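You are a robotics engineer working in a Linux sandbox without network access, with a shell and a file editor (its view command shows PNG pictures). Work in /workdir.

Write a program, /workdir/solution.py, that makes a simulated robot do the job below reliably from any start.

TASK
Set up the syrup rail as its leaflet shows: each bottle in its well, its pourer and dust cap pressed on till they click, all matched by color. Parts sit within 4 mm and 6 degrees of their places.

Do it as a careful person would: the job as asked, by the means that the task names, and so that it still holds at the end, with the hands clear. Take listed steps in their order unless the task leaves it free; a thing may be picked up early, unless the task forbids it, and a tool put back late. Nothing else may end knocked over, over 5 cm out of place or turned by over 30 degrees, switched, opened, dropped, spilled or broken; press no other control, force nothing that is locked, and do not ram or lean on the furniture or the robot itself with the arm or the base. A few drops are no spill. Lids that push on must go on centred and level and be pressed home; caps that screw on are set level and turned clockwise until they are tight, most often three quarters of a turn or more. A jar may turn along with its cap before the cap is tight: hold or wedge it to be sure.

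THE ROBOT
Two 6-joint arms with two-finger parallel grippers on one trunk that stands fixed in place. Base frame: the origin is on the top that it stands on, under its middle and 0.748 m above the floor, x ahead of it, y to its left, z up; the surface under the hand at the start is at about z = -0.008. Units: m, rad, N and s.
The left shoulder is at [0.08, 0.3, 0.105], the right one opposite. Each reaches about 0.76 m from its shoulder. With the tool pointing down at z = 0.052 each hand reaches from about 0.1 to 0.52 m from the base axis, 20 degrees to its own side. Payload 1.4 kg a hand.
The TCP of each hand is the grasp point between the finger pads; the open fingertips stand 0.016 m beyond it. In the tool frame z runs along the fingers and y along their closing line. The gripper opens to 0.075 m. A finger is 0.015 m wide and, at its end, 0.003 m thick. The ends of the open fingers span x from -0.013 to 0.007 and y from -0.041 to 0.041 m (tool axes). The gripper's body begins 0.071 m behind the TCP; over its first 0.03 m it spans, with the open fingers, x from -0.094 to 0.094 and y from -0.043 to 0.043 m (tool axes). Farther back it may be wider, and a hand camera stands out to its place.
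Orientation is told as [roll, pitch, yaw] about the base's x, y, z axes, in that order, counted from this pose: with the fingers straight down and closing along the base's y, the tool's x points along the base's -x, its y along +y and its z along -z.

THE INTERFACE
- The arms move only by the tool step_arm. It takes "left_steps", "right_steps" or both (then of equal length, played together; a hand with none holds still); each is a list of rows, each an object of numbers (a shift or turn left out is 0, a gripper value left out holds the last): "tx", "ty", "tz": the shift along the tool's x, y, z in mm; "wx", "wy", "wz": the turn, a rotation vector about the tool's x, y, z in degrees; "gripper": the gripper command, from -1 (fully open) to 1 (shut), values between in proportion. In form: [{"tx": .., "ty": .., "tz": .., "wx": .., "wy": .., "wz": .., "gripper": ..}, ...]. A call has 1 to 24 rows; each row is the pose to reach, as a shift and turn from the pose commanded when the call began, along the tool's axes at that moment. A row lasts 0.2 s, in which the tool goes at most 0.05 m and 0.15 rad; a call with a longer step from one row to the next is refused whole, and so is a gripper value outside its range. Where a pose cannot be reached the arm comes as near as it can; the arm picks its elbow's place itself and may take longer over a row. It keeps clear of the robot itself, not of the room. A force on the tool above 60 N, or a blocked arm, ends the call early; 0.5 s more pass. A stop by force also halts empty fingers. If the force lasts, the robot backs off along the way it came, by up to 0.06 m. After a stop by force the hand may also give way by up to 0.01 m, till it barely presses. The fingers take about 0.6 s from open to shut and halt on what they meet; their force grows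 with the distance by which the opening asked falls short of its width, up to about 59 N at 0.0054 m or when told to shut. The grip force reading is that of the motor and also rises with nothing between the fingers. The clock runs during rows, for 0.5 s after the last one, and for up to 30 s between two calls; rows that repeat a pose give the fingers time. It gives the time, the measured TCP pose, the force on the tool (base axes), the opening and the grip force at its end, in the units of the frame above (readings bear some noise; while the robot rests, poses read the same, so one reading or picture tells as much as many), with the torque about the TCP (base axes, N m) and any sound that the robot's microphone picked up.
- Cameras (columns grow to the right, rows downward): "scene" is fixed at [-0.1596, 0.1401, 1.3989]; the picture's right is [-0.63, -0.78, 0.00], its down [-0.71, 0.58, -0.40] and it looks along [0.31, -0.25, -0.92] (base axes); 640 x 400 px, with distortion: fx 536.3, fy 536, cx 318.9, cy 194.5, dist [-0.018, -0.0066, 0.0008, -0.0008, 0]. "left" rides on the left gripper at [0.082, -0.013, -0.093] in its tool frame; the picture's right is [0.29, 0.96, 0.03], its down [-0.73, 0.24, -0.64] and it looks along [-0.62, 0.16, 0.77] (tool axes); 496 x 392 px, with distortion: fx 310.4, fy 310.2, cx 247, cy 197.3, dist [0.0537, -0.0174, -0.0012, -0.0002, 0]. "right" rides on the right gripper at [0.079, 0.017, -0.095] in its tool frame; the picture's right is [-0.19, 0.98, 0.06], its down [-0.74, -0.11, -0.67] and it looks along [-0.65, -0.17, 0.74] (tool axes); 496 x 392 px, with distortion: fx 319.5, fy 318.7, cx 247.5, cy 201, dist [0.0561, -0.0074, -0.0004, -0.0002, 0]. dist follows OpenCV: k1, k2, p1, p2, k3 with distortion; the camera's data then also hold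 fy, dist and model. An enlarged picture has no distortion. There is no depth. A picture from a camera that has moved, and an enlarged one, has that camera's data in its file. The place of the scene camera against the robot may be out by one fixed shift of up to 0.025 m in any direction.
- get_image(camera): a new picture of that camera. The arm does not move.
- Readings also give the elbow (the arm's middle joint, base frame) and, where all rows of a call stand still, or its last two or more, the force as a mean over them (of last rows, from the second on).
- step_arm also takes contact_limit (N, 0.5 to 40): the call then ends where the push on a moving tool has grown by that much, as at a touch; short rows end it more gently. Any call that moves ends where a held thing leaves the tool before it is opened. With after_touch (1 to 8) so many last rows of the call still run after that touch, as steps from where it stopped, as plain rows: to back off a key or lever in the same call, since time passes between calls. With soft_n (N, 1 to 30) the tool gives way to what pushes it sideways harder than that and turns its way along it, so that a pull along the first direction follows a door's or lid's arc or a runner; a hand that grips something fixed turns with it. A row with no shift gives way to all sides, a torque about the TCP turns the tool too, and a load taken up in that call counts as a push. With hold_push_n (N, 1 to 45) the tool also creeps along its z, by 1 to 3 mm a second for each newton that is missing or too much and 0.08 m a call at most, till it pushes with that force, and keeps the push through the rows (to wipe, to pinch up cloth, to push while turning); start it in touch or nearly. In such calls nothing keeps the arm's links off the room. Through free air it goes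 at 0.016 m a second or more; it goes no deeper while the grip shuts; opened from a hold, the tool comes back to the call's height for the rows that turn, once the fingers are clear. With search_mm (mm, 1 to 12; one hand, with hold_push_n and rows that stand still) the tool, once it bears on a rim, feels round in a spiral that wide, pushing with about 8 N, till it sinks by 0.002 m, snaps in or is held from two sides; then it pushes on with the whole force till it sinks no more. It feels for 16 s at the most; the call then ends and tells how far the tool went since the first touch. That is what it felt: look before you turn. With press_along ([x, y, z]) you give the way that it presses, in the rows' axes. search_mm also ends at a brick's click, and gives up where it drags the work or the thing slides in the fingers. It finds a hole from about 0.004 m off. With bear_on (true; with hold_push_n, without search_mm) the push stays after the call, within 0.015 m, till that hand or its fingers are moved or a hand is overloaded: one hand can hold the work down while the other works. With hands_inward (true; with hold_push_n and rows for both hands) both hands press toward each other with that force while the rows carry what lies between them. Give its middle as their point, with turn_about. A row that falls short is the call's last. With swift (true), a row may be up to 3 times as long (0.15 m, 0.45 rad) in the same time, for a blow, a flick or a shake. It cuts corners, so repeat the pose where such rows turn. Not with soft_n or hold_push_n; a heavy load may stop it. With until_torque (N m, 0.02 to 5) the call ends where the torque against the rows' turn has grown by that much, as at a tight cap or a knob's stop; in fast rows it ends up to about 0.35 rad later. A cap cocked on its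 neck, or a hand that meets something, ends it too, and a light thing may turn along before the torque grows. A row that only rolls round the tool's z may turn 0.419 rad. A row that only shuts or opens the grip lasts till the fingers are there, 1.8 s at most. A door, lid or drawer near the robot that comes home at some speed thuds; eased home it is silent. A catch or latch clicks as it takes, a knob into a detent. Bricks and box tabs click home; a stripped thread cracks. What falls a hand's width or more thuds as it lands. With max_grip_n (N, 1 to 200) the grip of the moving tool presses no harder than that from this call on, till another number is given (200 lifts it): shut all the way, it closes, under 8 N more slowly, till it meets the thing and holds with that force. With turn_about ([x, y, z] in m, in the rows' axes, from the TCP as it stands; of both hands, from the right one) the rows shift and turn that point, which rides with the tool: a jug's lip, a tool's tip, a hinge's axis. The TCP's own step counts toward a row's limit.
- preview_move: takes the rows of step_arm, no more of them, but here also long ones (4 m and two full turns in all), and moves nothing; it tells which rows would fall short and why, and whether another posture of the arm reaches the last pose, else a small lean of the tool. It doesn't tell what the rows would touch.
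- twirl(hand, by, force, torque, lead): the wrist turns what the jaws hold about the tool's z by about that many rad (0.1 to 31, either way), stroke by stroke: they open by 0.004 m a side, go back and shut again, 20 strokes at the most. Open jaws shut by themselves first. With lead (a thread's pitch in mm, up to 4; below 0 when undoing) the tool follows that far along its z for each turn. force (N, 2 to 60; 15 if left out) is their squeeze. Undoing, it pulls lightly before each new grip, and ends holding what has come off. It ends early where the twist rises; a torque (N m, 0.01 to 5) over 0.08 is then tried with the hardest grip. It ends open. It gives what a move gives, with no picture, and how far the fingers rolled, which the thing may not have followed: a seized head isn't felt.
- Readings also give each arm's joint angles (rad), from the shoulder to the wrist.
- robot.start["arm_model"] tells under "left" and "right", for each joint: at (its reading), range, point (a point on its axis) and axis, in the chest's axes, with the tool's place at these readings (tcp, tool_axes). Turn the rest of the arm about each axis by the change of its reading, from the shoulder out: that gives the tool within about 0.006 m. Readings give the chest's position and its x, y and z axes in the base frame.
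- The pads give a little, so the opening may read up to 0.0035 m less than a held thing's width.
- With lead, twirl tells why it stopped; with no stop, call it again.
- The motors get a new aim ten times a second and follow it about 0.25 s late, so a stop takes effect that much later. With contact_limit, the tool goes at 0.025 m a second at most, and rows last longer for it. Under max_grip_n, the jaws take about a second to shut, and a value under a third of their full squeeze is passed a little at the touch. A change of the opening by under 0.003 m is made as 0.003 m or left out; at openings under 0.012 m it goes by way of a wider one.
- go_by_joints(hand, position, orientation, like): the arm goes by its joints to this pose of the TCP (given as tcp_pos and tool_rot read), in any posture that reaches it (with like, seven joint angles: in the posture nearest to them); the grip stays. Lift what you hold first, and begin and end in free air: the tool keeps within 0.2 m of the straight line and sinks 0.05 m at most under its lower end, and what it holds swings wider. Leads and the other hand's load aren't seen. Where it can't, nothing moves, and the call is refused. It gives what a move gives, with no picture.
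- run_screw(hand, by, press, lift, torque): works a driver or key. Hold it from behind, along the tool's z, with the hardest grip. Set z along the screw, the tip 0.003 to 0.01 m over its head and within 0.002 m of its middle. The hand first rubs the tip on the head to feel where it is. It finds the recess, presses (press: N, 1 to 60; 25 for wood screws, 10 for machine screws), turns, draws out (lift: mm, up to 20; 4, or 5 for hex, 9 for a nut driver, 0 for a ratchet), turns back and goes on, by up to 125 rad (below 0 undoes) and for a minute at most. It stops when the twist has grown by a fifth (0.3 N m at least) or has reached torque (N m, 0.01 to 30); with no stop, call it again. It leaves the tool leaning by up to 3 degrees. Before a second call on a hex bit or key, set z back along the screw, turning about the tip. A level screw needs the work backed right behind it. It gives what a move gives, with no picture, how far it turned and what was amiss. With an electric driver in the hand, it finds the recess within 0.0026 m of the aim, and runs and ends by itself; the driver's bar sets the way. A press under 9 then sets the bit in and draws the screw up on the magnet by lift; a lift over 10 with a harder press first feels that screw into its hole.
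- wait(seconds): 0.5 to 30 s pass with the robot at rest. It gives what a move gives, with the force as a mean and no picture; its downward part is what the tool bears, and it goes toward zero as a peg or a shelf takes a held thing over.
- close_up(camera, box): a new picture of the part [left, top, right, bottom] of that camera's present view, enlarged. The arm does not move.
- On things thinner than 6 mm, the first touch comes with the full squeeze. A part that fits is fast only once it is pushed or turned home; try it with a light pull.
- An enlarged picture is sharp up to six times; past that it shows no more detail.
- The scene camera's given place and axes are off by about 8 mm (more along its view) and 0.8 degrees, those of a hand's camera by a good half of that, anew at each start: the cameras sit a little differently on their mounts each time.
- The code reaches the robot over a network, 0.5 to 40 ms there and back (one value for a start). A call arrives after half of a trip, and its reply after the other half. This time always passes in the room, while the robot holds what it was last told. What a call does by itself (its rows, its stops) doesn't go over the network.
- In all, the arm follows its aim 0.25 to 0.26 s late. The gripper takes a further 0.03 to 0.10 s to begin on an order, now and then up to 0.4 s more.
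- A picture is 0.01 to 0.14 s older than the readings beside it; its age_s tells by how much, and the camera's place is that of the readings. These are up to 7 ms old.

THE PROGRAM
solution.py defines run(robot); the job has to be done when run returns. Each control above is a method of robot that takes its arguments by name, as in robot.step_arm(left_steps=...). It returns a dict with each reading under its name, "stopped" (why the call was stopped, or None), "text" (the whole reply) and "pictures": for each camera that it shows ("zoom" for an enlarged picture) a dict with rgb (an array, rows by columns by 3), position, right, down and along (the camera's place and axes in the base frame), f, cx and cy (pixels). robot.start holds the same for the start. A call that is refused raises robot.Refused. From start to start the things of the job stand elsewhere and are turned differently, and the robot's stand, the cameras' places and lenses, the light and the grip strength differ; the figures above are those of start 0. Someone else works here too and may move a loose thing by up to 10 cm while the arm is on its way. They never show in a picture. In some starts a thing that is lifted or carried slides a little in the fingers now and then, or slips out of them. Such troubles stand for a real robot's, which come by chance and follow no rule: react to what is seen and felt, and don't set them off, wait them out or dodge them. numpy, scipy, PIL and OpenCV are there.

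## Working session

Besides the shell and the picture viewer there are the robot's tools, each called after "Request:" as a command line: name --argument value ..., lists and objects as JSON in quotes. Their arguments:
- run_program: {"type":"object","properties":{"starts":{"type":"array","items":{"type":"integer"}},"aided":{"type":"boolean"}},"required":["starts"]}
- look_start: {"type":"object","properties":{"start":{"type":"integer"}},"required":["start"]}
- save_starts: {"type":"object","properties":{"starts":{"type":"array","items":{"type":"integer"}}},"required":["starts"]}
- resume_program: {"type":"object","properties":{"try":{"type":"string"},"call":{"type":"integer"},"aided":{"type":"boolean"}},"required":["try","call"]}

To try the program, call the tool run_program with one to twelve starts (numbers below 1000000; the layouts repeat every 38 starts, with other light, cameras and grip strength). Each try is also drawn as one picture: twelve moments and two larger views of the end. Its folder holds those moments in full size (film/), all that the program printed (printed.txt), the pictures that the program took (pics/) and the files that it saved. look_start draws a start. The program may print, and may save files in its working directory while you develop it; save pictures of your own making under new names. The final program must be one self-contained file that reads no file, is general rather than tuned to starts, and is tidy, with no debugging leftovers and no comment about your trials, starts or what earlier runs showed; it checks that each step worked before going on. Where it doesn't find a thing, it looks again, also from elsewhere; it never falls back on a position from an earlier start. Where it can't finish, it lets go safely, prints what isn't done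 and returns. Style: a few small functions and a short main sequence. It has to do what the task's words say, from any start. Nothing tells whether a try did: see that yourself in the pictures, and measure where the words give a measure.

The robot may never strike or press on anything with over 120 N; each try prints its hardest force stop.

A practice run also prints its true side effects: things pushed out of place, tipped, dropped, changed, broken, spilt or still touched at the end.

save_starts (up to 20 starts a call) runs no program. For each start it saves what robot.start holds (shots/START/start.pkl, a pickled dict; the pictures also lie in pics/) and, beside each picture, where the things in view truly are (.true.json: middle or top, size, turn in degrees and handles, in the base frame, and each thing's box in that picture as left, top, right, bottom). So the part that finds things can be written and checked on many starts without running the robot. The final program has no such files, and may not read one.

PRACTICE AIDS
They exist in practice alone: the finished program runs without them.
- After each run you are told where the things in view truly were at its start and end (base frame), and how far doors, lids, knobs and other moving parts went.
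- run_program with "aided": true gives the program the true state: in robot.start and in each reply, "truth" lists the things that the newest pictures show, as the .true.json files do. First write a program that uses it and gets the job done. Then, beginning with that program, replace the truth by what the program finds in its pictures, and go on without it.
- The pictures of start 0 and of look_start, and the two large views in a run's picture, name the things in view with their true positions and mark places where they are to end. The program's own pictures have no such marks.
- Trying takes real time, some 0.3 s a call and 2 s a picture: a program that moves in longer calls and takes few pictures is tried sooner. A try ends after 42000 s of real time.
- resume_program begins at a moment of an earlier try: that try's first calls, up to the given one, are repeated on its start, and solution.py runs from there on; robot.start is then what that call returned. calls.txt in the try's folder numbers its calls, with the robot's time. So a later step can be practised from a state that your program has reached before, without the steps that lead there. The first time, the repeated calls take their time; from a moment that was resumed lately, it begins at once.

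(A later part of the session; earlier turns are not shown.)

```bash
cd /workdir && cat src/shapes.py src/calib.py
```

```text
# ---------------------------------------------------------------- shapes, and fitting them to pictures

ROOM, TINT, HOLE, BLACK, STEEL, GLASS, LIP, WOOD = range(8)
COLOURS = ("green", "red", "yellow", "blue")


def lathe(*rows, at=((0, 0),)):
    """Cone bands (x, y, z0, r0, z1, r1, material) from rows (z, radius, material up to there) in mm."""
    rows = [(z + 0.005 * i, *rest) for i, (z, *rest) in enumerate(rows)]
    return np.array([[x, y, *a[:2], *b[:2], 1000 * b[2]] for x, y in at for a, b in zip(rows, rows[1:])]) / 1000


WELLS = [(x, 0) for x in (-105, -35, 35, 105)]
RINGS = [(x, 55) for x in (-87, -29, 29, 87)]
PEGS = [(x, -55) for x in (-87, -29, 29, 87)]
SHAPES = {
    "bottle": lathe((0, 0), (0, 22, GLASS), (3, 24, GLASS), (40, 24.25, GLASS), (88, 24.25, TINT), (92, 24, GLASS), (102, 21, GLASS),
                    (113, 12.5, GLASS), (135, 12.5, GLASS), (135, 9.5, GLASS), (112, 9, GLASS)),
    "pourer": lathe((0, 0), (0, 7, BLACK), (2.6, 8.5, BLACK), (19.2, 8.5, BLACK), (19.2, 13, TINT), (20.2, 14, TINT), (30.2, 14, TINT),
                    (31.2, 13, TINT), (31.3, 5.8, TINT), (41, 5.8, STEEL), (41, 3.4, STEEL), (65, 3.2, STEEL), (66.9, 2.3, STEEL),
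                    (66.9, 0, STEEL)),
    "cap": lathe((26, 0), (26, 3.5, HOLE), (2, 3.3, HOLE), (0, 5.5, TINT), (0, 7.17, TINT), (26.6, 7.17, TINT), (30, 6.55, TINT),
                 (31.9, 4.2, TINT), (31.9, 0, TINT)),
    "rail": lathe((45, 34), (45, 24.6, WOOD), (12, 24.6, BLACK), (12, 0, LIP), at=WELLS),
    "board": np.r_[lathe((8, 14), (28, 14, HOLE), (28, 8.8, WOOD), (8, 8.8, BLACK), (8, 0, BLACK), at=RINGS),
                   lathe((8, 3.3), (17, 3.3, HOLE), (17, 0, WOOD), at=PEGS)],
}
# The same things for keeping clear of them: middle and half sizes of cylinders and boxes, in mm.
BULK = {
    "bottle": [((0, 0, 53), (24, 53)), ((0, 0, 120), (13, 15))],
    "pourer": [((0, 0, 10), (8.6, 10)), ((0, 0, 25), (14, 6)), ((0, 0, 49), (4.5, 18))],
    "cap": [((0, 0, 16), (7.2, 16))],
    "rail": [((0, 0, 22), (145, 42, 23))],
    "board": [((0, 0, 4), (120, 100, 4))] + [((*at, 18), (14, 10)) for at in RINGS] + [((*at, 12), (3.3, 5)) for at in PEGS],
}


def tint(rgb, colour):
    """How strongly pixels show one of the four colours, from 0 to 1."""
    r, g, b = np.moveaxis(np.asarray(rgb, np.float32), -1, 0)
    if colour == "yellow":
        return (2.4 * (np.minimum(g, 0.8 * r) - 1.3 * b) / (r + 200)).clip(0)
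    main, rest, gain = {"red": (r, 1.6 * g, 1.5), "green": (g, 1.05 * np.maximum(r, b), 2.3),
                        "blue": (b, 1.1 * np.maximum(r, g), 2.2)}[colour]
    return (gain * (main - rest) / (main + 100)).clip(0)


def likeness(rgb, colour):
    """How much pixels look like each material."""
    light = np.log(rgb.max(-1) + 15) / 2
    pale = np.log(rgb.min(-1) + 15) - light
    cool = 0.6 * np.tanh(6 * np.log((rgb[..., 1] + 15) / (rgb[..., 0] + 15)) + 0.5)
    return np.stack([0 * light, 1.5 * tint(rgb, colour or "red"), -light, -light, 0 * light, cool, pale, 0 * light])


class Body:
    """A thing of known shape with its pose and its size factor."""

    def __init__(self, kind, colour, T, size):
        self.kind, self.colour, self.T, self.size = kind, colour, T, size

    @property
    def name(self):
        return f"{self.colour} {self.kind}" if self.colour else self.kind

    def at(self, T):
        return Body(self.kind, self.colour, T, self.size)

    def swollen(self):
        """A part made larger about its middle, to cover it in spite of small errors."""
        return Body(self.kind, self.colour, pose(self.T[:3, :3], self.point(-0.25 * SHAPES[self.kind][:, 4].max())), 1.5 * self.size)

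    def point(self, z, x=0.0, y=0.0):
        return self.T[:3, :3] @ [x, y, z] * self.size + self.T[:3, 3]

    def span(self, low, high):
        """A few points round a part between two heights."""
        radius = max(half[0] for _, half in BULK[self.kind]) / 1000
        return np.array([self.point(z, x * radius, y * radius) for z in np.linspace(low, high, 3)
                         for x, y in ((1, 0), (0, 1), (-1, 0), (0, -1))])

    def solids(self):
        return [Solid(self.T, np.array(middle) * self.size / 1000, np.array(half) * self.size / 1000) for middle, half in BULK[self.kind]]

    def balls(self):
        """Balls (x, y, z, radius) that fill a part."""
        return np.array([[*self.point((middle[2] + z) / 1000), r * self.size / 1000] for middle, (r, half) in BULK[self.kind]
                         for z in np.linspace(-1, 1, 4) * max(half - 0.8 * r, 0)])

    def lowest(self):
        """The point on which a part rests."""
        _, _, z, r = SHAPES[self.kind].T[:4]
        rim = self.T[:3, 3] + self.size * (z[:, None] * self.T[:3, 2] + r[:, None] * frame(UP, self.T[:3, 2], -UP)[:3, 0])
        return rim[rim[:, 2].argmin()]

    def hits(self, eye, rays):
        """Distance to the surface that each ray meets first, and its material."""
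        x, y, z0, r0, z1, r1, material = SHAPES[self.kind].T
        ox, oy, oz = (eye - self.T[:3, 3]) @ self.T[:3, :3] / self.size
        dx, dy, dz = (rays @ self.T[:3, :3]).T[..., None]
        slope = (r1 - r0) / (z1 - z0)
        r = r0 + slope * (oz - z0)
        a, b = dx ** 2 + dy ** 2 - (slope * dz) ** 2, (ox - x) * dx + (oy - y) * dy - r * slope * dz
        square = b ** 2 - a * ((ox - x) ** 2 + (oy - y) ** 2 - r ** 2)
        far = (np.multiply.outer([-1, 1], np.sqrt(np.abs(square))) - b) / a
        far = np.where((square > 0) & (far > 0) & ((oz + far * dz - z0) * (oz + far * dz - z1) <= 0), far, np.inf).min(0)
        return far.min(1) * self.size, np.where(np.isfinite(far.min(1)), material[far.argmin(1)], ROOM).astype(int)

    def hides(self, eye, points):
        return self.hits(eye, unit(points - eye))[0] < np.linalg.norm(points - eye, axis=1)

    def contour(self, eye):
        """Points on the edges that an eye sees, their normals, and the materials behind and ahead of them."""
        local_eye = (eye - self.T[:3, 3]) @ self.T[:3, :3] / self.size
        spacing = {"cap": 0.001, "pourer": 0.0014}.get(self.kind, 0.003)
        points, tangents = [], []
        for x, y, z0, r0, z1, r1, material in SHAPES[self.kind]:
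            turn = np.linspace(0, 2 * np.pi, int(2 * np.pi * r1 / spacing), endpoint=False)
            points.append(np.c_[x + r1 * np.cos(turn), y + r1 * np.sin(turn), z1 + 0 * turn])
            tangents.append(np.c_[-np.sin(turn), np.cos(turn), 0 * turn])
            ex, ey, ez = local_eye - [x, y, z0]
            grazing = (r0 + ez * (r1 - r0) / (z1 - z0)) / np.hypot(ex, ey)
            count = round(np.hypot(z1 - z0, r1 - r0) / spacing)
            for turn in np.arctan2(ey, ex) + np.arccos(grazing) * np.array([-1, 1]) if abs(grazing) < 1 and count else []:
                a, b = (np.array([x + r * np.cos(turn), y + r * np.sin(turn), z]) for z, r in ((z0, r0), (z1, r1)))
                points.append(a + (np.arange(count)[:, None] + 0.5) / count * (b - a))
                tangents.append(np.tile(b - a, (count, 1)))
        points = carry(self.T, np.concatenate(points) * self.size)
        normals = unit(np.cross(points - eye, np.concatenate(tangents) @ self.T[:3, :3].T))
        sides = np.array([self.hits(eye, unit(points + step * normals - eye))[1] for step in (-4e-5, 4e-5)])
        real = (sides[0] != sides[1]) & ((self.kind != "rail") | (sides.min(0) != ROOM))
        return points[real], normals[real], sides[:, real]


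def in_sight(picture, points, others=()):
    """Which points are inside the picture and hidden neither by the camera's own hand nor by other bodies."""
    eye = picture.T[:3, 3]
    pixels = picture.pixels(points)
    seen = ((pixels > 3) & (pixels < np.array(picture.rgb.shape[1::-1]) - 4)).all(1)
    for block in [*picture.blocks, *others]:
        seen &= ~block.hides(eye, points)
    return seen


def sight_mask(picture, places):
    """The same as a mask for a fine grid of places (n, m, 3), with a margin."""
    coarse = places[2::5, 2::5]
    seen = in_sight(picture, coarse.reshape(-1, 3)).reshape(coarse.shape[:2])
    return cv2.resize(cv2.erode(seen.astype(np.uint8), np.ones((3, 3))), places.shape[1::-1])


def profiles(body, picture, reach, others=()):
    """Contour points, their normals, steps along those, and at each step how sharp an edge is and how like the right one."""
    points, normals, sides = body.contour(picture.T[:3, 3])
    seen = in_sight(picture, points, others)
    pixel = np.linalg.norm(points - picture.T[:3, 3], axis=1).mean() / picture.f
    points, normals, sides = points[seen], normals[seen], sides[:, seen]
    step = max(reach / 10, 0.7 * pixel)
    steps = np.arange(-13, 14) * step
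    along = unit(np.cross(normals, points - picture.T[:3, 3]))
    lines = points[:, None] + steps[:, None] * normals[:, None]
    rgb = np.mean([sample(picture.rgb, picture.pixels(lines + shift * step * along[:, None])) if seen.any() else lines
                   for shift in (-1.5, 0, 1.5)], 0)
    rise = lambda v: (v[:, 4:] + v[:, 3:-1] - v[:, 1:-3] - v[:, :-4]) / 2
    like, each = likeness(rgb, body.colour), np.arange(len(points))
    sharp = np.linalg.norm(rise(rgb), axis=-1)
    plain = np.isin(sides, (ROOM, STEEL, WOOD)).all(0)[:, None]
    clear = np.where(plain, sharp / 300, np.sqrt(rise(like[sides[1], each] - like[sides[0], each]).clip(0) * sharp / 200))
    return points, normals, steps[2:-2], sharp, clear


def edges(body, picture, reach, others=()):
    """Contour points, their normals, how far along those the picture shows the edge, and how clearly (0 to 1)."""
    points, normals, steps, sharp, clear = profiles(body, picture, reach, others)
    each = np.arange(len(points))
    best = 1 + (clear * np.exp(-0.5 * (steps / reach) ** 2))[:, 1:-1].argmax(1)
    best = (best + np.argmax([sharp[each, best + k] for k in (-1, 0, 1)], 0) - 1).clip(1, 21)
    before, top, after = (sharp[each, best + k] for k in (-1, 0, 1))
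    between = ((after - before) / np.maximum(4 * top - 2 * before - 2 * after, 1e-6)).clip(-1, 1)
    return points, normals, steps[best] + between * (steps[1] - steps[0]), np.tanh(clear[each, best] / 0.15) ** 2


def slide(body, picture, reach):
    """The body shifted to where its outline as a whole meets the most edges."""
    _, normals, steps, _, clear = profiles(body, picture, reach)
    shifts = np.array(list(itertools.product(np.linspace(-reach, reach, 21), repeat=3)))
    index = np.rint(np.interp(shifts @ normals.T, steps, np.arange(len(steps)))).astype(int)
    met = (np.tanh(clear / 0.1) ** 2)[np.arange(len(clear)), index].sum(1) / (len(clear) + 10)
    return body.at(shifted(body.T, shifts[np.argmax(met - 0.06 * (shifts ** 2).sum(1) / reach ** 2)]))


def fit(body, pictures, reaches, spread=(0.02, 0.02, 0.02, 0.5, 0.5, 0.5, 0), others=(), play=0.0015):
    """The body moved so that its edges lie on those in the pictures, and the share of edges that then do.

    `spread` tells how well its shift, turn (own axes) and size are known. All cameras but the last may be off by `play`."""
    scale = np.r_[spread, np.full(3 * len(pictures) - 3, play), 0, 0, 0]
    x = np.zeros(len(scale))
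    moved = body.at(body.T)
    for reach in reaches:
        rows, misses, weights = [], [], []
        for i, picture in enumerate(pictures):
            own = slice(7 + 3 * i, 10 + 3 * i)
            seen = moved.at(shifted(moved.T, (x * scale)[own]))
            points, normals, miss, clear = edges(seen, picture, reach, others)
            arm = points - seen.T[:3, 3]
            J = np.zeros((len(points), len(x)))
            J[:, :7] = np.c_[normals @ body.T[:3, :3], np.cross(arm, normals) @ body.T[:3, :3], (arm * normals).sum(1)]
            J[:, own] = normals
            rows.append(J * scale), misses.append(miss), weights.append(clear)
        J, miss, clear = np.concatenate(rows), np.concatenate(misses), np.concatenate(weights)
        change = np.zeros(len(x))
        for tolerance in reach * np.array([1, 0.5, 0.3, 0.25]):
            agreement = clear / (1 + ((miss - J @ change) / tolerance) ** 2) ** 2
            weighted = J.T * agreement / (0.5 * reach) ** 2
            change = np.linalg.solve(weighted @ J + np.eye(len(x)), weighted @ miss - x)
        x += change
        moved = Body(body.kind, body.colour, body.T @ twist((x * scale)[:6]), body.size * (1 + x[6] * scale[6]))
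    moved.shifts = (x * scale)[7:].reshape(-1, 3)
    return moved, agreement.sum() / (len(agreement) + 10)


# ---------------------------------------------------------------- calibration on the leaflet's print

def print_features(picture, sheet):
    """SIFT features of the picture as seen square to the sheet: their pixels, descriptors and places on it."""
    u, v = np.meshgrid(np.arange(-0.36, 0.36, 0.0009), np.arange(-0.25, 0.25, 0.0009))
    places = (sheet[:3, 3] + u[..., None] * sheet[:3, 0] + v[..., None] * sheet[:3, 1]).astype(np.float32)
    grey = sample(cv2.cvtColor(picture.rgb, cv2.COLOR_RGB2GRAY), picture.pixels(places))
    points, descriptors = cv2.SIFT_create(900, contrastThreshold=0.025).detectAndCompute(grey, sight_mask(picture, places))
    if len(points) < 30:
        return None
    places = sample(places, np.array([[p.pt for p in points]]))[0]
    return picture.pixels(places), descriptors, places


def common_points(a, b):
    """Pixels of the same spots of one plane in two sets of features, (n, 2, 2)."""
    likeness = unit(a[1]).astype(np.float32) @ unit(b[1]).astype(np.float32).T
    best = likeness.argmax(1)
    second, first = np.partition(likeness, -2, axis=1)[:, -2:].T
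    clear = (1 - first < 0.6 * (1 - second)) & (likeness.argmax(0)[best] == np.arange(len(best)))
    pairs = np.stack([a[0][clear], b[0][best[clear]]], 1)
    if len(pairs) < 25:
        return pairs[:0]
    return pairs[cv2.findHomography(pairs[:, 0], pairs[:, 1], cv2.RANSAC, 0.8)[1].ravel() > 0]


def match_prints(pictures, sheet):
    """Picture numbers (n, 2) and viewing rays in camera axes (n, 2, 3) of spots seen twice."""
    features = [print_features(p, sheet) for p in pictures]
    numbers, rays = [], []
    links = np.zeros(len(pictures))
    for i, j in RANDOM.permutation(list(itertools.combinations(range(len(pictures)), 2))):
        if features[i] and features[j] and min(links[i], links[j]) < 7:
            pairs = RANDOM.permutation(common_points(features[i], features[j]))[:30]
            if len(pairs) >= 22:
                links[[i, j]] += 1
                numbers += [(i, j)] * len(pairs)
                rays += list(np.stack([pictures[k].rays(pairs[:, n]) @ pictures[k].T[:3, :3] for n, k in enumerate((i, j))], 1))
    return np.array(numbers), np.array(rays), links > 1


def fingertips(pictures, mount):
    """Viewing rays (camera axes) of the two open fingertips: the ends of what stays dark in all pictures."""
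    lightest = np.sort([cv2.cvtColor(p.rgb, cv2.COLOR_RGB2GRAY) for p in pictures], 0)[-5:-1].mean(0).astype(np.float32)
    T = pictures[0].T @ np.linalg.inv(mount)
    steps = np.arange(-60, 61) * 0.0002
    rays = []
    for side in (-1, 1):
        tip = TIP * [1, side, 1]
        across = frame(tip, tip - mount[:3, 3], UP)
        points = tip - steps[:, None, None] * across[:3, 0] + steps[:, None] * across[:3, 1]
        patch = sample(lightest, pictures[0].pixels(carry(T, points)))
        dark = patch < (np.percentile(patch[-20:], 8) + np.median(patch[:40])) / 2
        labels = cv2.connectedComponents(dark.astype(np.uint8))[1]
        finger = labels == 1 + np.argmax(np.bincount(labels[-1], minlength=2)[1:])
        row = np.argmax(finger.sum(1) >= 6)
        column = np.average(np.arange(len(steps)), weights=finger[row:row + 6].sum(0) + 1e-9)
        end = tip - steps[row] * across[:3, 0] + np.interp(column, np.arange(len(steps)), steps) * across[:3, 1]
        rays.append(unit(end - mount[:3, 3]) @ mount[:3, :3])
    return np.array(rays)


TIP = np.array([0.0046, 0.0391, 0.016])
ARM_SPREAD = np.r_[0.02, 0.02, 0.02, 0.07, 0.07, 0.07, [0.003] * 3, [0.006] * 3, 0.4 * GIVE]


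def calibrate(pictures, sheet, arms):
    """Fit each arm's joint errors and camera mount so that all pictures agree on the sheet's print; gives the printed spots."""
    numbers, rays, linked = match_prints(pictures, sheet)
    own = {name: [i for i, p in enumerate(pictures) if p.hand == name] for name in arms}
    if min(linked[i].sum() for i in own.values()) < 9:
        raise Trouble("the leaflet was seen too seldom")
    tips = {name: fingertips([pictures[i] for i in own[name]], arms[name].told_mount) for name in arms}
    readings = {name: np.array([[pictures[i].reading, pictures[i].command] for i in own[name]]).swapaxes(0, 1) for name in arms}
    spread = np.r_[ARM_SPREAD, ARM_SPREAD, 0.1, 0.3, 0.3, np.full(6 * len(pictures), 0.0015)]

    def spots(x):
        cameras = np.zeros((len(pictures), 4, 4))
        tip_miss = []
        for (name, arm), y in zip(arms.items(), x[:30].reshape(2, 15)):
            arm.zero_error, arm.mount, arm.give = y[:6], arm.told_mount @ twist(y[6:12]), GIVE + y[12:]
            q = readings[name][0] + arm.error(*readings[name]) + x[33:].reshape(-1, 6)[own[name]]
            cameras[own[name]] = chain(name, q)[0] @ arm.mount
            tip_miss.append(np.cross(carry(np.linalg.inv(arm.mount), TIP * [[1, -1, 1], [1, 1, 1]]), tips[name]))
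        plane = sheet @ twist([0, 0, *x[30:33], 0])
        local = (np.linalg.inv(plane) @ cameras)[numbers]
        way = np.einsum("nkij,nkj->nki", local[..., :3, :3], rays)
        far = -local[..., 2, 3:] / way[..., 2:]
        on_plane = local[..., :3, 3] + far * way
        gain = np.abs(way[..., 2:] / far).min(1) / 0.0008
        return (on_plane[:, 0] - on_plane[:, 1])[:, :2] * gain, np.ravel(tip_miss) / 0.0005, carry(plane, on_plane.mean(1))

    def misfit(x):
        return np.concatenate([np.ravel(part) for part in spots(x * spread)[:2]])

    x = np.zeros(len(spread))
    for count, tolerance in [(33, t) for t in (300, 100, 30, 10, 10, 5, 5)] + [(len(x), t) for t in (5, 2)]:
        miss = misfit(x)
        J = np.array([misfit(x + step) - miss for step in 1e-3 * np.eye(len(x))[:count]]).T * 1e3
        change = np.zeros(count)
        for _ in range(3):
            weighted = J.T / (1 + ((miss + J @ change) / tolerance) ** 2)
            change = -np.linalg.solve(weighted @ J + np.eye(count), weighted @ miss + x[:count])
        x[:count] += change
    miss, _, printed = spots(x * spread)
    log("calibrated", np.median(np.abs(miss)), linked.sum(), len(pictures), [a.zero_error * 1000 for a in arms.values()])
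    if np.median(np.abs(miss)) > 2:
        raise Trouble("the pictures of the leaflet do not agree")
    return printed[np.abs(miss).max(1) < 3]
```

```bash
cd /workdir && cat src/see.py src/room.py
```

```text
# ---------------------------------------------------------------- recognising the parts

# Height of the middle of the coloured band, its radius, and the part's length.
BAND = {"bottle": (0.064, 0.024, 0.135), "pourer": (0.0252, 0.014, 0.067), "cap": (0.0155, 0.0072, 0.032)}
PATCH = {"bottle": 0.0023, "pourer": 0.00042, "cap": 0.00042}


def blobs(picture, colour):
    """Viewing ray and solid angle of each patch of a colour."""
    strength = cv2.GaussianBlur(tint(picture.rgb, colour), (0, 0), 1)
    contrast = cv2.morphologyEx(strength, cv2.MORPH_GRADIENT, np.ones((5, 5)))
    found = np.zeros((0, 3))
    for level in np.arange(0.2, 0.6, 0.05):
        mask = cv2.morphologyEx((strength > level).astype(np.uint8), cv2.MORPH_OPEN, np.ones((3, 3)))
        count, labels, stats, middles = cv2.connectedComponentsWithStats(mask)
        rim = mask > cv2.erode(mask, np.ones((3, 3)))
        crisp = np.bincount(labels[rim], np.minimum(contrast[rim], 0.2) - 0.1, count) > 0
        found = np.r_[found, np.c_[middles, stats[:, 4]][crisp]]
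    rays = picture.rays(found[:, :2])
    return rays, found[:, 2] * (rays @ picture.T[:3, 2]) ** 3 / picture.f ** 2


def resemblance(body, picture, middle):
    """How well the body's materials match those in the picture around a place."""
    eye = picture.T[:3, 3]
    grid = np.linspace(-0.65, 0.65, 26) * BAND[body.kind][2]
    points = carry(frame(middle, middle - eye), np.array([[x, y, 0] for x in grid for y in grid]))
    points = points[in_sight(picture, points)]
    if len(points) < 50:
        return 0.0
    like = likeness(sample(picture.rgb, picture.pixels(points[None])).astype(float), body.colour)[:, 0]
    found = body.hits(eye, unit(points - eye))[1]
    match = lambda mask, value: unit(mask - mask.mean()) @ unit(value - value.mean())
    second = {"bottle": GLASS, "pourer": BLACK, "cap": HOLE}[body.kind]
    return 0.7 * match(np.isin(found, (TINT, HOLE)), like[TINT]) + 0.3 * match(found == second, like[second])


def recognise(kind, colour, size, near, pictures):
    """The pose of a part whose coloured band is near a place, standing or lying, and how well it fits."""
    height, radius, length = BAND[kind]
    eyes, across = [near], [0.02 * np.eye(3)]
    for picture in pictures:
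        eye = picture.T[:3, 3]
        rays, spans = blobs(picture, colour)
        if len(rays):
            ray = rays[np.argmin(np.abs(np.log(spans * np.sum((near - eye) ** 2) / PATCH[kind]))
                                 + np.log(np.sum(np.cross(rays, near - eye) ** 2, 1) + 0.3 * PATCH[kind]))]
            eyes.append(eye), across.append(np.eye(3) - np.outer(ray, ray))

    def guess(axis):
        bulge = 0.8 * radius * (kind == "bottle") * unit(np.cross(axis, np.cross(eyes - near, axis)))
        place = np.linalg.solve(sum(across), np.einsum("nij,nj->i", across, eyes - bulge))
        return Body(kind, colour, frame(place - height * size * axis, axis), size)

    turns = np.arange(16) * np.pi / 8
    guesses = [guess(axis) for axis in unit(np.r_[[UP], np.c_[np.cos(turns), np.sin(turns), 0 * turns + 0.1 * (kind == "pourer")]])]
    middle = guesses[0].point(height)
    guesses[1:] = sorted(guesses[1:], key=lambda body: -sum(resemblance(body, p, middle) for p in pictures))
    reaches = np.sqrt(radius / 0.014) * np.array([0.005, 0.004, 0.003, 0.002, 0.0012, 0.0012])

    def refined(body):
        body, score = fit(body, pictures, reaches)
        stable = kind == "cap" or body.T[2, 2] > -0.8
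        return body, stable * score * np.mean([resemblance(body, p, middle) for p in pictures])

    best = max((refined(body) for body in guesses[:4]), key=lambda found: found[1])
    flipped = refined(best[0].at(best[0].T @ twist([0, 0, 2 * height * size, np.pi, 0, 0])))
    DEBUG['flip']=(best[1],flipped[1])
    return max(best, flipped, key=lambda found: found[1])


def sightings(pictures, colour, table, known):
    """Places on the table where the pictures agree on a patch of a colour, with its area, those pictures and how far they agree."""
    eyes, rays, spans, owner = [], [], [], []
    for i, picture in enumerate(pictures):
        eye = picture.T[:3, 3]
        ray, span = blobs(picture, colour)
        far = (table + 0.02 - eye[2]) / np.minimum(ray[:, 2], -0.01)
        good = (far < 0.9) & (np.abs(np.log(span * far ** 2 / 0.0007)) < 2.3) & in_sight(picture, eye + far[:, None] * ray, known)
        eyes += [eye] * good.sum()
        owner += [i] * good.sum()
        rays += list(ray[good])
        spans += list(span[good])
    if not rays:
        return []
    eyes, rays, spans, owner = map(np.array, (eyes, rays, spans, owner))
    places = np.concatenate([eyes + (table + z - eyes[:, 2:]) / rays[:, 2:] * rays for z in (0.014, 0.005, 0.024, 0.035, 0.05, 0.062, 0.075)])
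    ways = places[:, None] - eyes
    areas = spans * (ways ** 2).sum(-1)
    near = np.exp(-(np.cross(ways, rays) ** 2).sum(-1) / (0.007 ** 2 + 0.15 * areas))
    visible = np.array([in_sight(picture, places, known) for picture in pictures]).T
    found = []
    for _ in range(8):
        votes = np.array([(near * (owner == i)).max(1) for i in range(len(pictures))]).T
        best = np.argmax((votes - 0.3 * visible).sum(1))
        witnesses = [p for p, vote in zip(pictures, votes[best]) if vote > 0.2]
        if not witnesses:
            break
        witnesses.sort(key=lambda p: -np.linalg.norm((p.T[:3, 3] - places[best]) * [1.5, 1.5, 1]))
        used = near[best] > 0.15
        agreement = votes[best].sum() / (1 + np.maximum(votes[best], visible[best]).sum())
        found.append((places[best], np.percentile(areas[best, used], 80), witnesses[-3:], agreement))
        near[:, used] = 0
    return found


def find_parts(pictures, kinds, colour, table, size, known=()):
    """The best match for each of some kinds of part of one colour, no two in the same place and none on a known part."""
    known = [part.swollen() for part in known]
    matches = []
    for place, area, witnesses, agreement in sightings(pictures, colour, table, known):
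        for kind in (kind for kind in kinds if 0.15 < area / PATCH[kind] < 2.5):
            body, score = recognise(kind, colour, size, place, witnesses)
            body.score = score * agreement
            if score > 0.05 and body.lowest()[2] > table - 0.025:
                matches.append((score * agreement, body, place))
    parts, taken = {}, []
    for _, body, place in sorted(matches, key=lambda match: -match[0]):
        if body.kind not in parts and all(np.linalg.norm(place - other) > 0.017 for other in taken):
            parts[body.kind] = body
            taken.append(place)
    DEBUG.setdefault("m", []).extend(matches)
    return list(parts.values())


# ---------------------------------------------------------------- recognising the rail and the board

CELL = 0.002
GROUND = np.stack(np.meshgrid(np.arange(-0.08, 0.76, CELL), np.arange(-0.88, 0.8, CELL), [0.0]), -1)[:, :, 0]


def from_above(picture, z):
    """The picture laid out on a level plane, and a mask of where it shows that plane."""
    seen = sight_mask(picture, GROUND + z * UP) * (unit(picture.T[:3, 3] - z * UP - GROUND)[..., 2] > 0.45)
    return sample(picture.rgb, picture.pixels(GROUND + z * UP)).astype(np.float32), seen


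def find_row(kind, pictures, table, size):
    """The rail or the pourer board, by its row of four round openings, and how well it fits."""
    holes, radius, top = {"rail": (WELLS, 0.0246, 0.045), "board": (RINGS, 0.0088, 0.028)}[kind]
    around = np.add.outer(1j * np.arange(-18, 19), np.arange(-18, 19)) * CELL
    ring = np.exp(-((np.abs(around) - radius * size) / 0.003) ** 2 + 2j * np.angle(around))
    total, count = 0.0, 0.7
    for picture in pictures:
        rgb, seen = from_above(picture, table + top * size)
        light = np.log(rgb.sum(-1) + 40)
        slope = cv2.Sobel(light, -1, 1, 0) + 1j * cv2.Sobel(light, -1, 0, 1)
        field = seen * slope ** 2 / (np.abs(slope) ** 2 + 0.3)
        roundness = cv2.filter2D(field.real, -1, ring.real) + cv2.filter2D(field.imag, -1, ring.imag)
        total, count = total + cv2.dilate(roundness, np.ones((7, 7))) * seen, count + seen
    votes = cv2.GaussianBlur(total / count, (0, 0), 2)
    peaks = np.argwhere(votes == cv2.dilate(votes, np.ones((15, 15))))
    peaks = peaks[np.argsort(-votes[tuple(peaks.T)])[:30]]
    pitch = (holes[1][0] - holes[0][0]) * size / 1000
    rows = np.array([a + np.outer(np.arange(4) - i, b - a) / (j - i) for a, b in itertools.combinations(peaks, 2)
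                     for i, j in itertools.combinations(range(4), 2) if abs(np.linalg.norm(b - a) * CELL / (j - i) / pitch - 1) < 0.13])
    if not len(rows):
        return None, 0.0
    found = []
    best = sample(GROUND, rows[np.argsort(-np.sqrt(sample(votes, rows[..., ::-1]).clip(0)).sum(1))[:3], ::3, ::-1])
    for ends in np.r_[best, best[:, ::-1]]:
        T = frame(ends.mean(0) + table * UP, UP, ends[1] - ends[0]) @ twist([0, -holes[0][1] * size / 1000, 0, 0, 0, 0])
        views = sorted(pictures, key=lambda p: in_sight(p, np.linspace(*ends, 8) + (table + top) * UP).sum()
                       / np.linalg.norm(p.T[:3, 3] - ends.mean(0)))[-4:]
        found.append(fit(Body(kind, None, T, size), views, (0.012, 0.01, 0.008, 0.005, 0.003, 0.003),
                         (0.02, 0.02, 0.02, 0.005, 0.005, 0.2, 0.05 * (kind == "rail")), play=0.003))
    return max(found, key=lambda match: match[1])


def label_patch(rail, well, side):
    """Points (1, n, 3) on the rail's flank where the label of a well would be."""
    x, z = np.meshgrid(WELLS[well][0] + np.arange(-24, 25, 3), np.arange(20, 38, 3))
    return carry(rail.T, np.c_[x.ravel(), np.full(x.size, 42 * side), z.ravel()] * rail.size / 1000)[None]


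def read_labels(rail, pictures):
    """The colours of the wells in their order along the rail, or None if its labels were not seen well."""
    votes = np.zeros((2, 4, 4))
    for picture, side, well in itertools.product(pictures, (0, 1), range(4)):
        patch = label_patch(rail, well, 2 * side - 1)
        if unit(picture.T[:3, 3] - patch[0, 0]) @ rail.T[:3, 1] * (2 * side - 1) > 0.15 and in_sight(picture, patch[0]).all():
            on, above = (sample(picture.rgb, picture.pixels(patch + lift * UP)) for lift in (0, 0.04))
            seen = [np.percentile(tint(on, colour), 60) - np.percentile(tint(above, colour), 60) for colour in COLOURS]
            votes[side, well] = np.maximum(votes[side, well], np.clip(seen, 0, 0.3))
    ranking = sorted((votes[:, range(4), order].sum(1).max(), order) for order in itertools.permutations(range(4)))
    log("labels", ranking[-2:])
    return [COLOURS[i] for i in ranking[-1][1]] if ranking[-1][0] > max(0.55, ranking[-2][0] + 0.12) else None


def find_heaps(pictures, table, things):
    """Solids over the large patches of cloth on the table."""
    views = [from_above(picture, table + 0.02) for picture in pictures]
    share = sum((tint(rgb, "green") > 0.05) * seen for rgb, seen in views) / (sum(seen for _, seen in views) + 0.1)
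    for thing in things:
        share[np.linalg.norm(GROUND[..., :2] - thing.point(0.05)[:2], axis=-1) < 0.07] = 0
    mask = cv2.morphologyEx((cv2.blur(share, (9, 9)) > 0.7).astype(np.uint8), cv2.MORPH_OPEN, np.ones((29, 29)))
    heaps = []
    for outline in cv2.findContours(mask, cv2.RETR_EXTERNAL, cv2.CHAIN_APPROX_SIMPLE)[0]:
        columns, rows = cv2.approxPolyDP(cv2.convexHull(outline), 4, True)[:, 0].T
        foot = GROUND[rows, columns] + table * UP
        heaps.append(Hull(np.r_[foot, foot + 0.05 * UP, 0.7 * foot + 0.3 * foot.mean(0) + 0.15 * UP]))
    return heaps


def clutter(pictures, table):
    """For each cell of the ground, its distance from anything but bare table."""
    views = [from_above(picture, table) for picture in pictures]
    odd = 0.0
    for rgb, seen in views:
        shade = cv2.GaussianBlur(np.log(rgb + 25), (0, 0), 1)
        edge = np.linalg.norm(cv2.morphologyEx(shade, cv2.MORPH_GRADIENT, np.ones((3, 3))), axis=-1)
        odd = odd + cv2.dilate(((edge > 0.22) * seen).astype(np.uint8), np.ones((5, 5)))
    count = sum(seen for _, seen in views)
    _, labels, stats, _ = cv2.connectedComponentsWithStats((odd < 0.4 * count).astype(np.uint8))
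    return cv2.distanceTransform((labels > 0).astype(np.uint8), cv2.DIST_L2, 3) * CELL


# ---------------------------------------------------------------- the room as far as it is known

PARK = np.array([-0.5, -0.6, 1.9, 1.0, 1.57, 0.0])
LEAFLET_LEAN = 0.54
# Height above the rail's foot of each part's lower end when it is home, and of the opening that it enters.
SEAT = {"bottle": 0.012, "pourer": 0.1283, "cap": 0.1693}
MOUTH = {"bottle": 0.045, "pourer": 0.147, "cap": 0.195}


class Room:
    """The arms, and where the things stand. Until it has been looked over, all that lies low counts as filled."""

    def __init__(self, robot):
        self.table, self.surveyed = 0.0, False
        self.leaflet = Hull([[x, y, z] for y in (-0.55, 0.55) for x, z in ((0.39, 0), (0.54, 0.26), (0.95, 0.26), (0.95, 0))])
        self.things, self.heaps, self.order, self.done = {}, [], None, set()
        self.arms = {name: Arm(robot, name, self) for name in SIDE}

    def solids(self, arm, skip=()):
        solids = [Solid(np.eye(4), [0, 0, self.table - 1.003], [3, 3, 1]), rod(np.zeros(3), np.array([-0.1, 0, 0.6]), 0.05), self.leaflet]
        if not self.surveyed and "unknown" not in skip:
            solids.append(Solid(np.eye(4), [0.6, 0, 0], [0.52, 1.5, 0.15]))
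        others = [a for a in self.arms.values() if a is not arm] + [t for name, t in self.things.items() if name not in skip]
        return solids + self.heaps + [solid for other in others for solid in other.solids()]

    def seat(self, kind, colour):
        """A part as it is to stand in the rail."""
        rail = self.things["rail"]
        return Body(kind, colour, pose(rail.T[:3, :3], rail.point(SEAT[kind], WELLS[self.order.index(colour)][0] / 1000)), rail.size)

    def put(self, thing):
        """Note where a thing is; what stands in the rail goes with it."""
        self.things[thing.name] = thing
        if thing.kind == "rail":
            for kind, colour in self.done:
                self.put(self.seat(kind, colour))

    def level(self, thing):
        """Take the table's height from a thing that was just seen resting on it or on the board."""
        foot = thing.T[:3, 3] if thing.kind == "rail" else thing.lowest()
        board = self.things.get("board")
        on_board = board and (np.abs(carry(np.linalg.inv(board.T), foot[None])[0, :2]) < np.array([0.12, 0.1]) * board.size).all()
        table = foot[2] - (0.008 * board.size if on_board else 0)
        if abs(table - self.things["rail"].T[2, 3]) < 0.018:
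            self.table = table
            if board:
                board.T[2, 3] = table - 0.002


def tour(arm, postures):
    """Pictures from all postures that can be reached, nearest first."""
    pictures, postures = [], list(postures)
    while postures:
        try:
            arm.go(postures.pop(int(np.argmin([np.abs(q - arm.q).max() for q in postures]))))
        except Trouble:
            continue
        arm.rest(0.8)
        pictures.append(arm.look(margin=0.005))
    arm.go(PARK)
    return pictures


def raise_arms(room):
    for arm in room.arms.values():
        lifted = shifted(arm.T @ twist([0, 0, 0, 0, -0.3, 0]), [-0.01, 0, 0.09])
        arm.play(arm.paced(np.linspace(arm.q, arm.solve(lifted)[0], 20), 0.15), 0.0)
    for arm in room.arms.values():
        arm.go(PARK)


def leaflet_views(arm, sheet, count):
    """Pictures of the leaflet from postures that differ as much as they can."""
    q, ways, _ = map(np.concatenate, zip(*(arm.viewpoints(sheet[None, :3, 3], 0.22, 0.55) for _ in range(3))))
    q = q[np.argsort(-unit(ways) @ sheet[:3, 2])[:max(count, (unit(ways) @ sheet[:3, 2] > 0.6).sum())]]
    chosen = [0]
    while len(chosen) < count:
        chosen.append(np.argmax(np.linalg.norm((q[:, None] - q[chosen]) * [1, 1, 1, 1, 1, 0.5], axis=-1).min(1)))
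    return tour(arm, q[chosen])


def learn_arms(room):
    """Find the leaflet, calibrate both arms on its print, and note the space that it takes."""
    sheet_at = lambda y: frame([0.54, y, 0.12], [-np.cos(LEAFLET_LEAN), 0, np.sin(LEAFLET_LEAN)], [0, -1, 0])
    pictures = [p for arm in room.arms.values() for p in leaflet_views(arm, sheet_at(0.12 * SIDE[arm.name]), 3)]
    for count in (13, 8, 8):
        features = [print_features(p, sheet_at(0.15 * SIDE[p.hand])) for p in pictures]
        places = np.concatenate([[[0, 0, 0.1]]] + [f[2] for f in features if f])
        sheet = sheet_at(np.median(places[(places[:, 2] > 0.04) & (places[:, 2] < 0.26), 1]))
        log("leaflet y", sheet[1, 3])
        pictures += [p for arm in room.arms.values() for p in leaflet_views(arm, sheet, count)]
        try:
            printed = calibrate(pictures, sheet, room.arms)
        except Trouble:
            continue
        normal = np.linalg.svd(printed - printed.mean(0), full_matrices=False)[2][2]
        stand = frame(printed.mean(0), UP, normal * np.sign(normal[0]))
        low, high = np.percentile(carry(np.linalg.inv(stand), printed), [0.2, 99.8], axis=0)
        foot, top, lean = -stand[2, 3] - 0.01, high[2] + 0.018, np.tan(np.arcsin(abs(normal[2])))
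        outline = ((foot * lean, foot), (top * lean, top), (top * lean + 0.035, foot))
        room.leaflet = Hull(carry(stand, np.array([[x, y, z] for y in (low[1] - 0.016, high[1] + 0.016) for x, z in outline])))
        return
    raise Trouble("the arms could not be calibrated on the leaflet")


def sweep(room):
    """Pictures that show each place within reach a few times."""
    pictures = []
    cells = GROUND[::20, ::20].reshape(-1, 3) + (room.table + 0.02) * UP
    for arm in room.arms.values():
        arm.set_grip(0.075)
        reach = np.linalg.norm(cells - [0.06, 0.3 * SIDE[arm.name], 0], axis=1)
        own = cells[(cells[:, 1] * SIDE[arm.name] > -0.1) & (cells[:, 0] > -0.02) & (reach > 0.09) & (reach < 0.6)]
        q = np.concatenate([arm.viewpoints(cell[None], 0.3, 0.45)[0][:40] for cell in RANDOM.permutation(own)[:12]])
        eyes = (chain(arm.name, q)[0] @ arm.mount)[:, None, :3, 3]
        shown = arm.sees(q, own) & arm.sees(q, own + 0.06 * UP) & np.array([~room.leaflet.hides(eye[0], own) for eye in eyes])
        shown &= (np.linalg.norm(eyes - own, axis=-1) < 0.55) & (unit(eyes - own)[..., 2] > 0.55)
        need, chosen = np.ones(len(own)), []
        for _ in range(10):
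            chosen.append(np.argmax(shown @ need))
            need[shown[chosen[-1]]] *= 0.35
            shown[np.linalg.norm(eyes[:, 0] - eyes[chosen[-1], 0], axis=1) < 0.04] = False
        pictures += tour(arm, q[chosen])
    return [picture.without(room.leaflet) for picture in pictures]


def flank_views(room):
    """Pictures of both flanks of the rail, as square as the cameras can get."""
    rail, pictures = room.things["rail"], []
    for arm in room.arms.values():
        postures = []
        for side in (-1, 1):
            points = np.array([rail.point(0.03, x / 1000, 0.045 * side) for x, _ in WELLS])
            q, ways, share = arm.viewpoints(points, 0.25, 0.45, skip=("unknown", "rail"))
            postures.append(q[np.argmax(share * np.minimum(unit(ways) @ rail.T[:3, 1] * side, 0.6))])
        pictures += tour(arm, postures)
    return pictures


def loose_parts(room, pictures, colour):
    """The parts of one colour that the pictures show outside the rail."""
    rail = room.things["rail"]
    block = Hull([rail.point(z, x, y) for x in (-0.15, 0.15) for y in (-0.046, 0.046) for z in (-0.01, 0.045)])
    pictures = [picture.without(block) for picture in pictures]
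    placed, parts = [room.seat(kind, colour) for kind in BAND if (kind, colour) in room.done], []
    for kinds in (["bottle"], ["pourer", "cap"]):
        kinds = [kind for kind in kinds if (kind, colour) not in room.done]
        parts += find_parts(pictures, kinds, colour, room.table, rail.size, placed + parts)
    return parts


def find_rail(room, pictures):
    """Note the rail and the order of its colours; later on it is known by the bottles that stand in it, too."""
    known = room.things.get("rail")
    rail, score = find_row("rail", pictures, room.table, known.size if known else 1.0)
    log("rail", score, rail and (rail.T[:3, 3], rail.size))
    bottles = [bottle for kind, colour in room.done if kind == "bottle"
               for bottle in find_parts(pictures, [kind], colour, room.table, known.size) if bottle.T[2, 2] > 0.9]
    if len(bottles) < 2 and score < 0.3 - 0.1 * len(bottles):
        raise Trouble("the rail was not found")
    if not known:
        room.put(rail)
        room.table = rail.T[2, 3]
        room.order = read_labels(rail, pictures) or read_labels(rail, pictures + flank_views(room))
        if not room.order:
            del room.things["rail"]
            raise Trouble("the rail's labels could not be read")
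    elif bottles:
        x = np.array([WELLS[room.order.index(bottle.colour)][0] for bottle in bottles]) * known.size / 1000
        feet = np.array([bottle.point(0.064) for bottle in bottles]) * [1, 1, 0] + known.T[2, 3] * UP
        along = unit((x - x.mean()) @ feet if len(x) > 1 else rail.T[:3, 0] * x[0] * ((feet[0] - rail.T[:3, 3]) @ rail.T[:3, 0]))
        room.put(known.at(frame(feet.mean(0) - x.mean() * along, UP, along)))
    else:
        room.put(known.at(frame(rail.T[:3, 3], UP, rail.T[:3, 0] * (rail.T[:3, 0] @ known.T[:3, 0]))))


def survey(room):
    """Look the table over, again if anything is missing, and note the rail, the board, the loose parts and the cloth."""
    room.surveyed, pictures = False, []
    for sweeps_left in (2, 1, 0):
        pictures += sweep(room)
        DEBUG["sweep"] = pictures
        try:
            find_rail(room, pictures)
        except Trouble:
            if sweeps_left:
                continue
            raise
        parts = [part for colour in COLOURS for part in loose_parts(room, pictures, colour)]
        log("found", *[f"{p.colour[0]}{p.kind[0]}{p.score:.2f}" for p in parts])
        if len(parts) + len(room.done) == len(BAND) * len(COLOURS):
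            break
    rail = room.things["rail"]
    board, score = find_row("board", pictures, rail.T[2, 3], rail.size)
    room.things, room.table = {}, rail.T[2, 3]
    for thing in [rail] + [board] * int(score > 0.2) + parts:
        room.put(thing)
    room.heaps = find_heaps(pictures, room.table, [t for t in room.things.values() if t.colour == "green"])
    room.bare, room.surveyed = clutter(pictures, room.table), True
```

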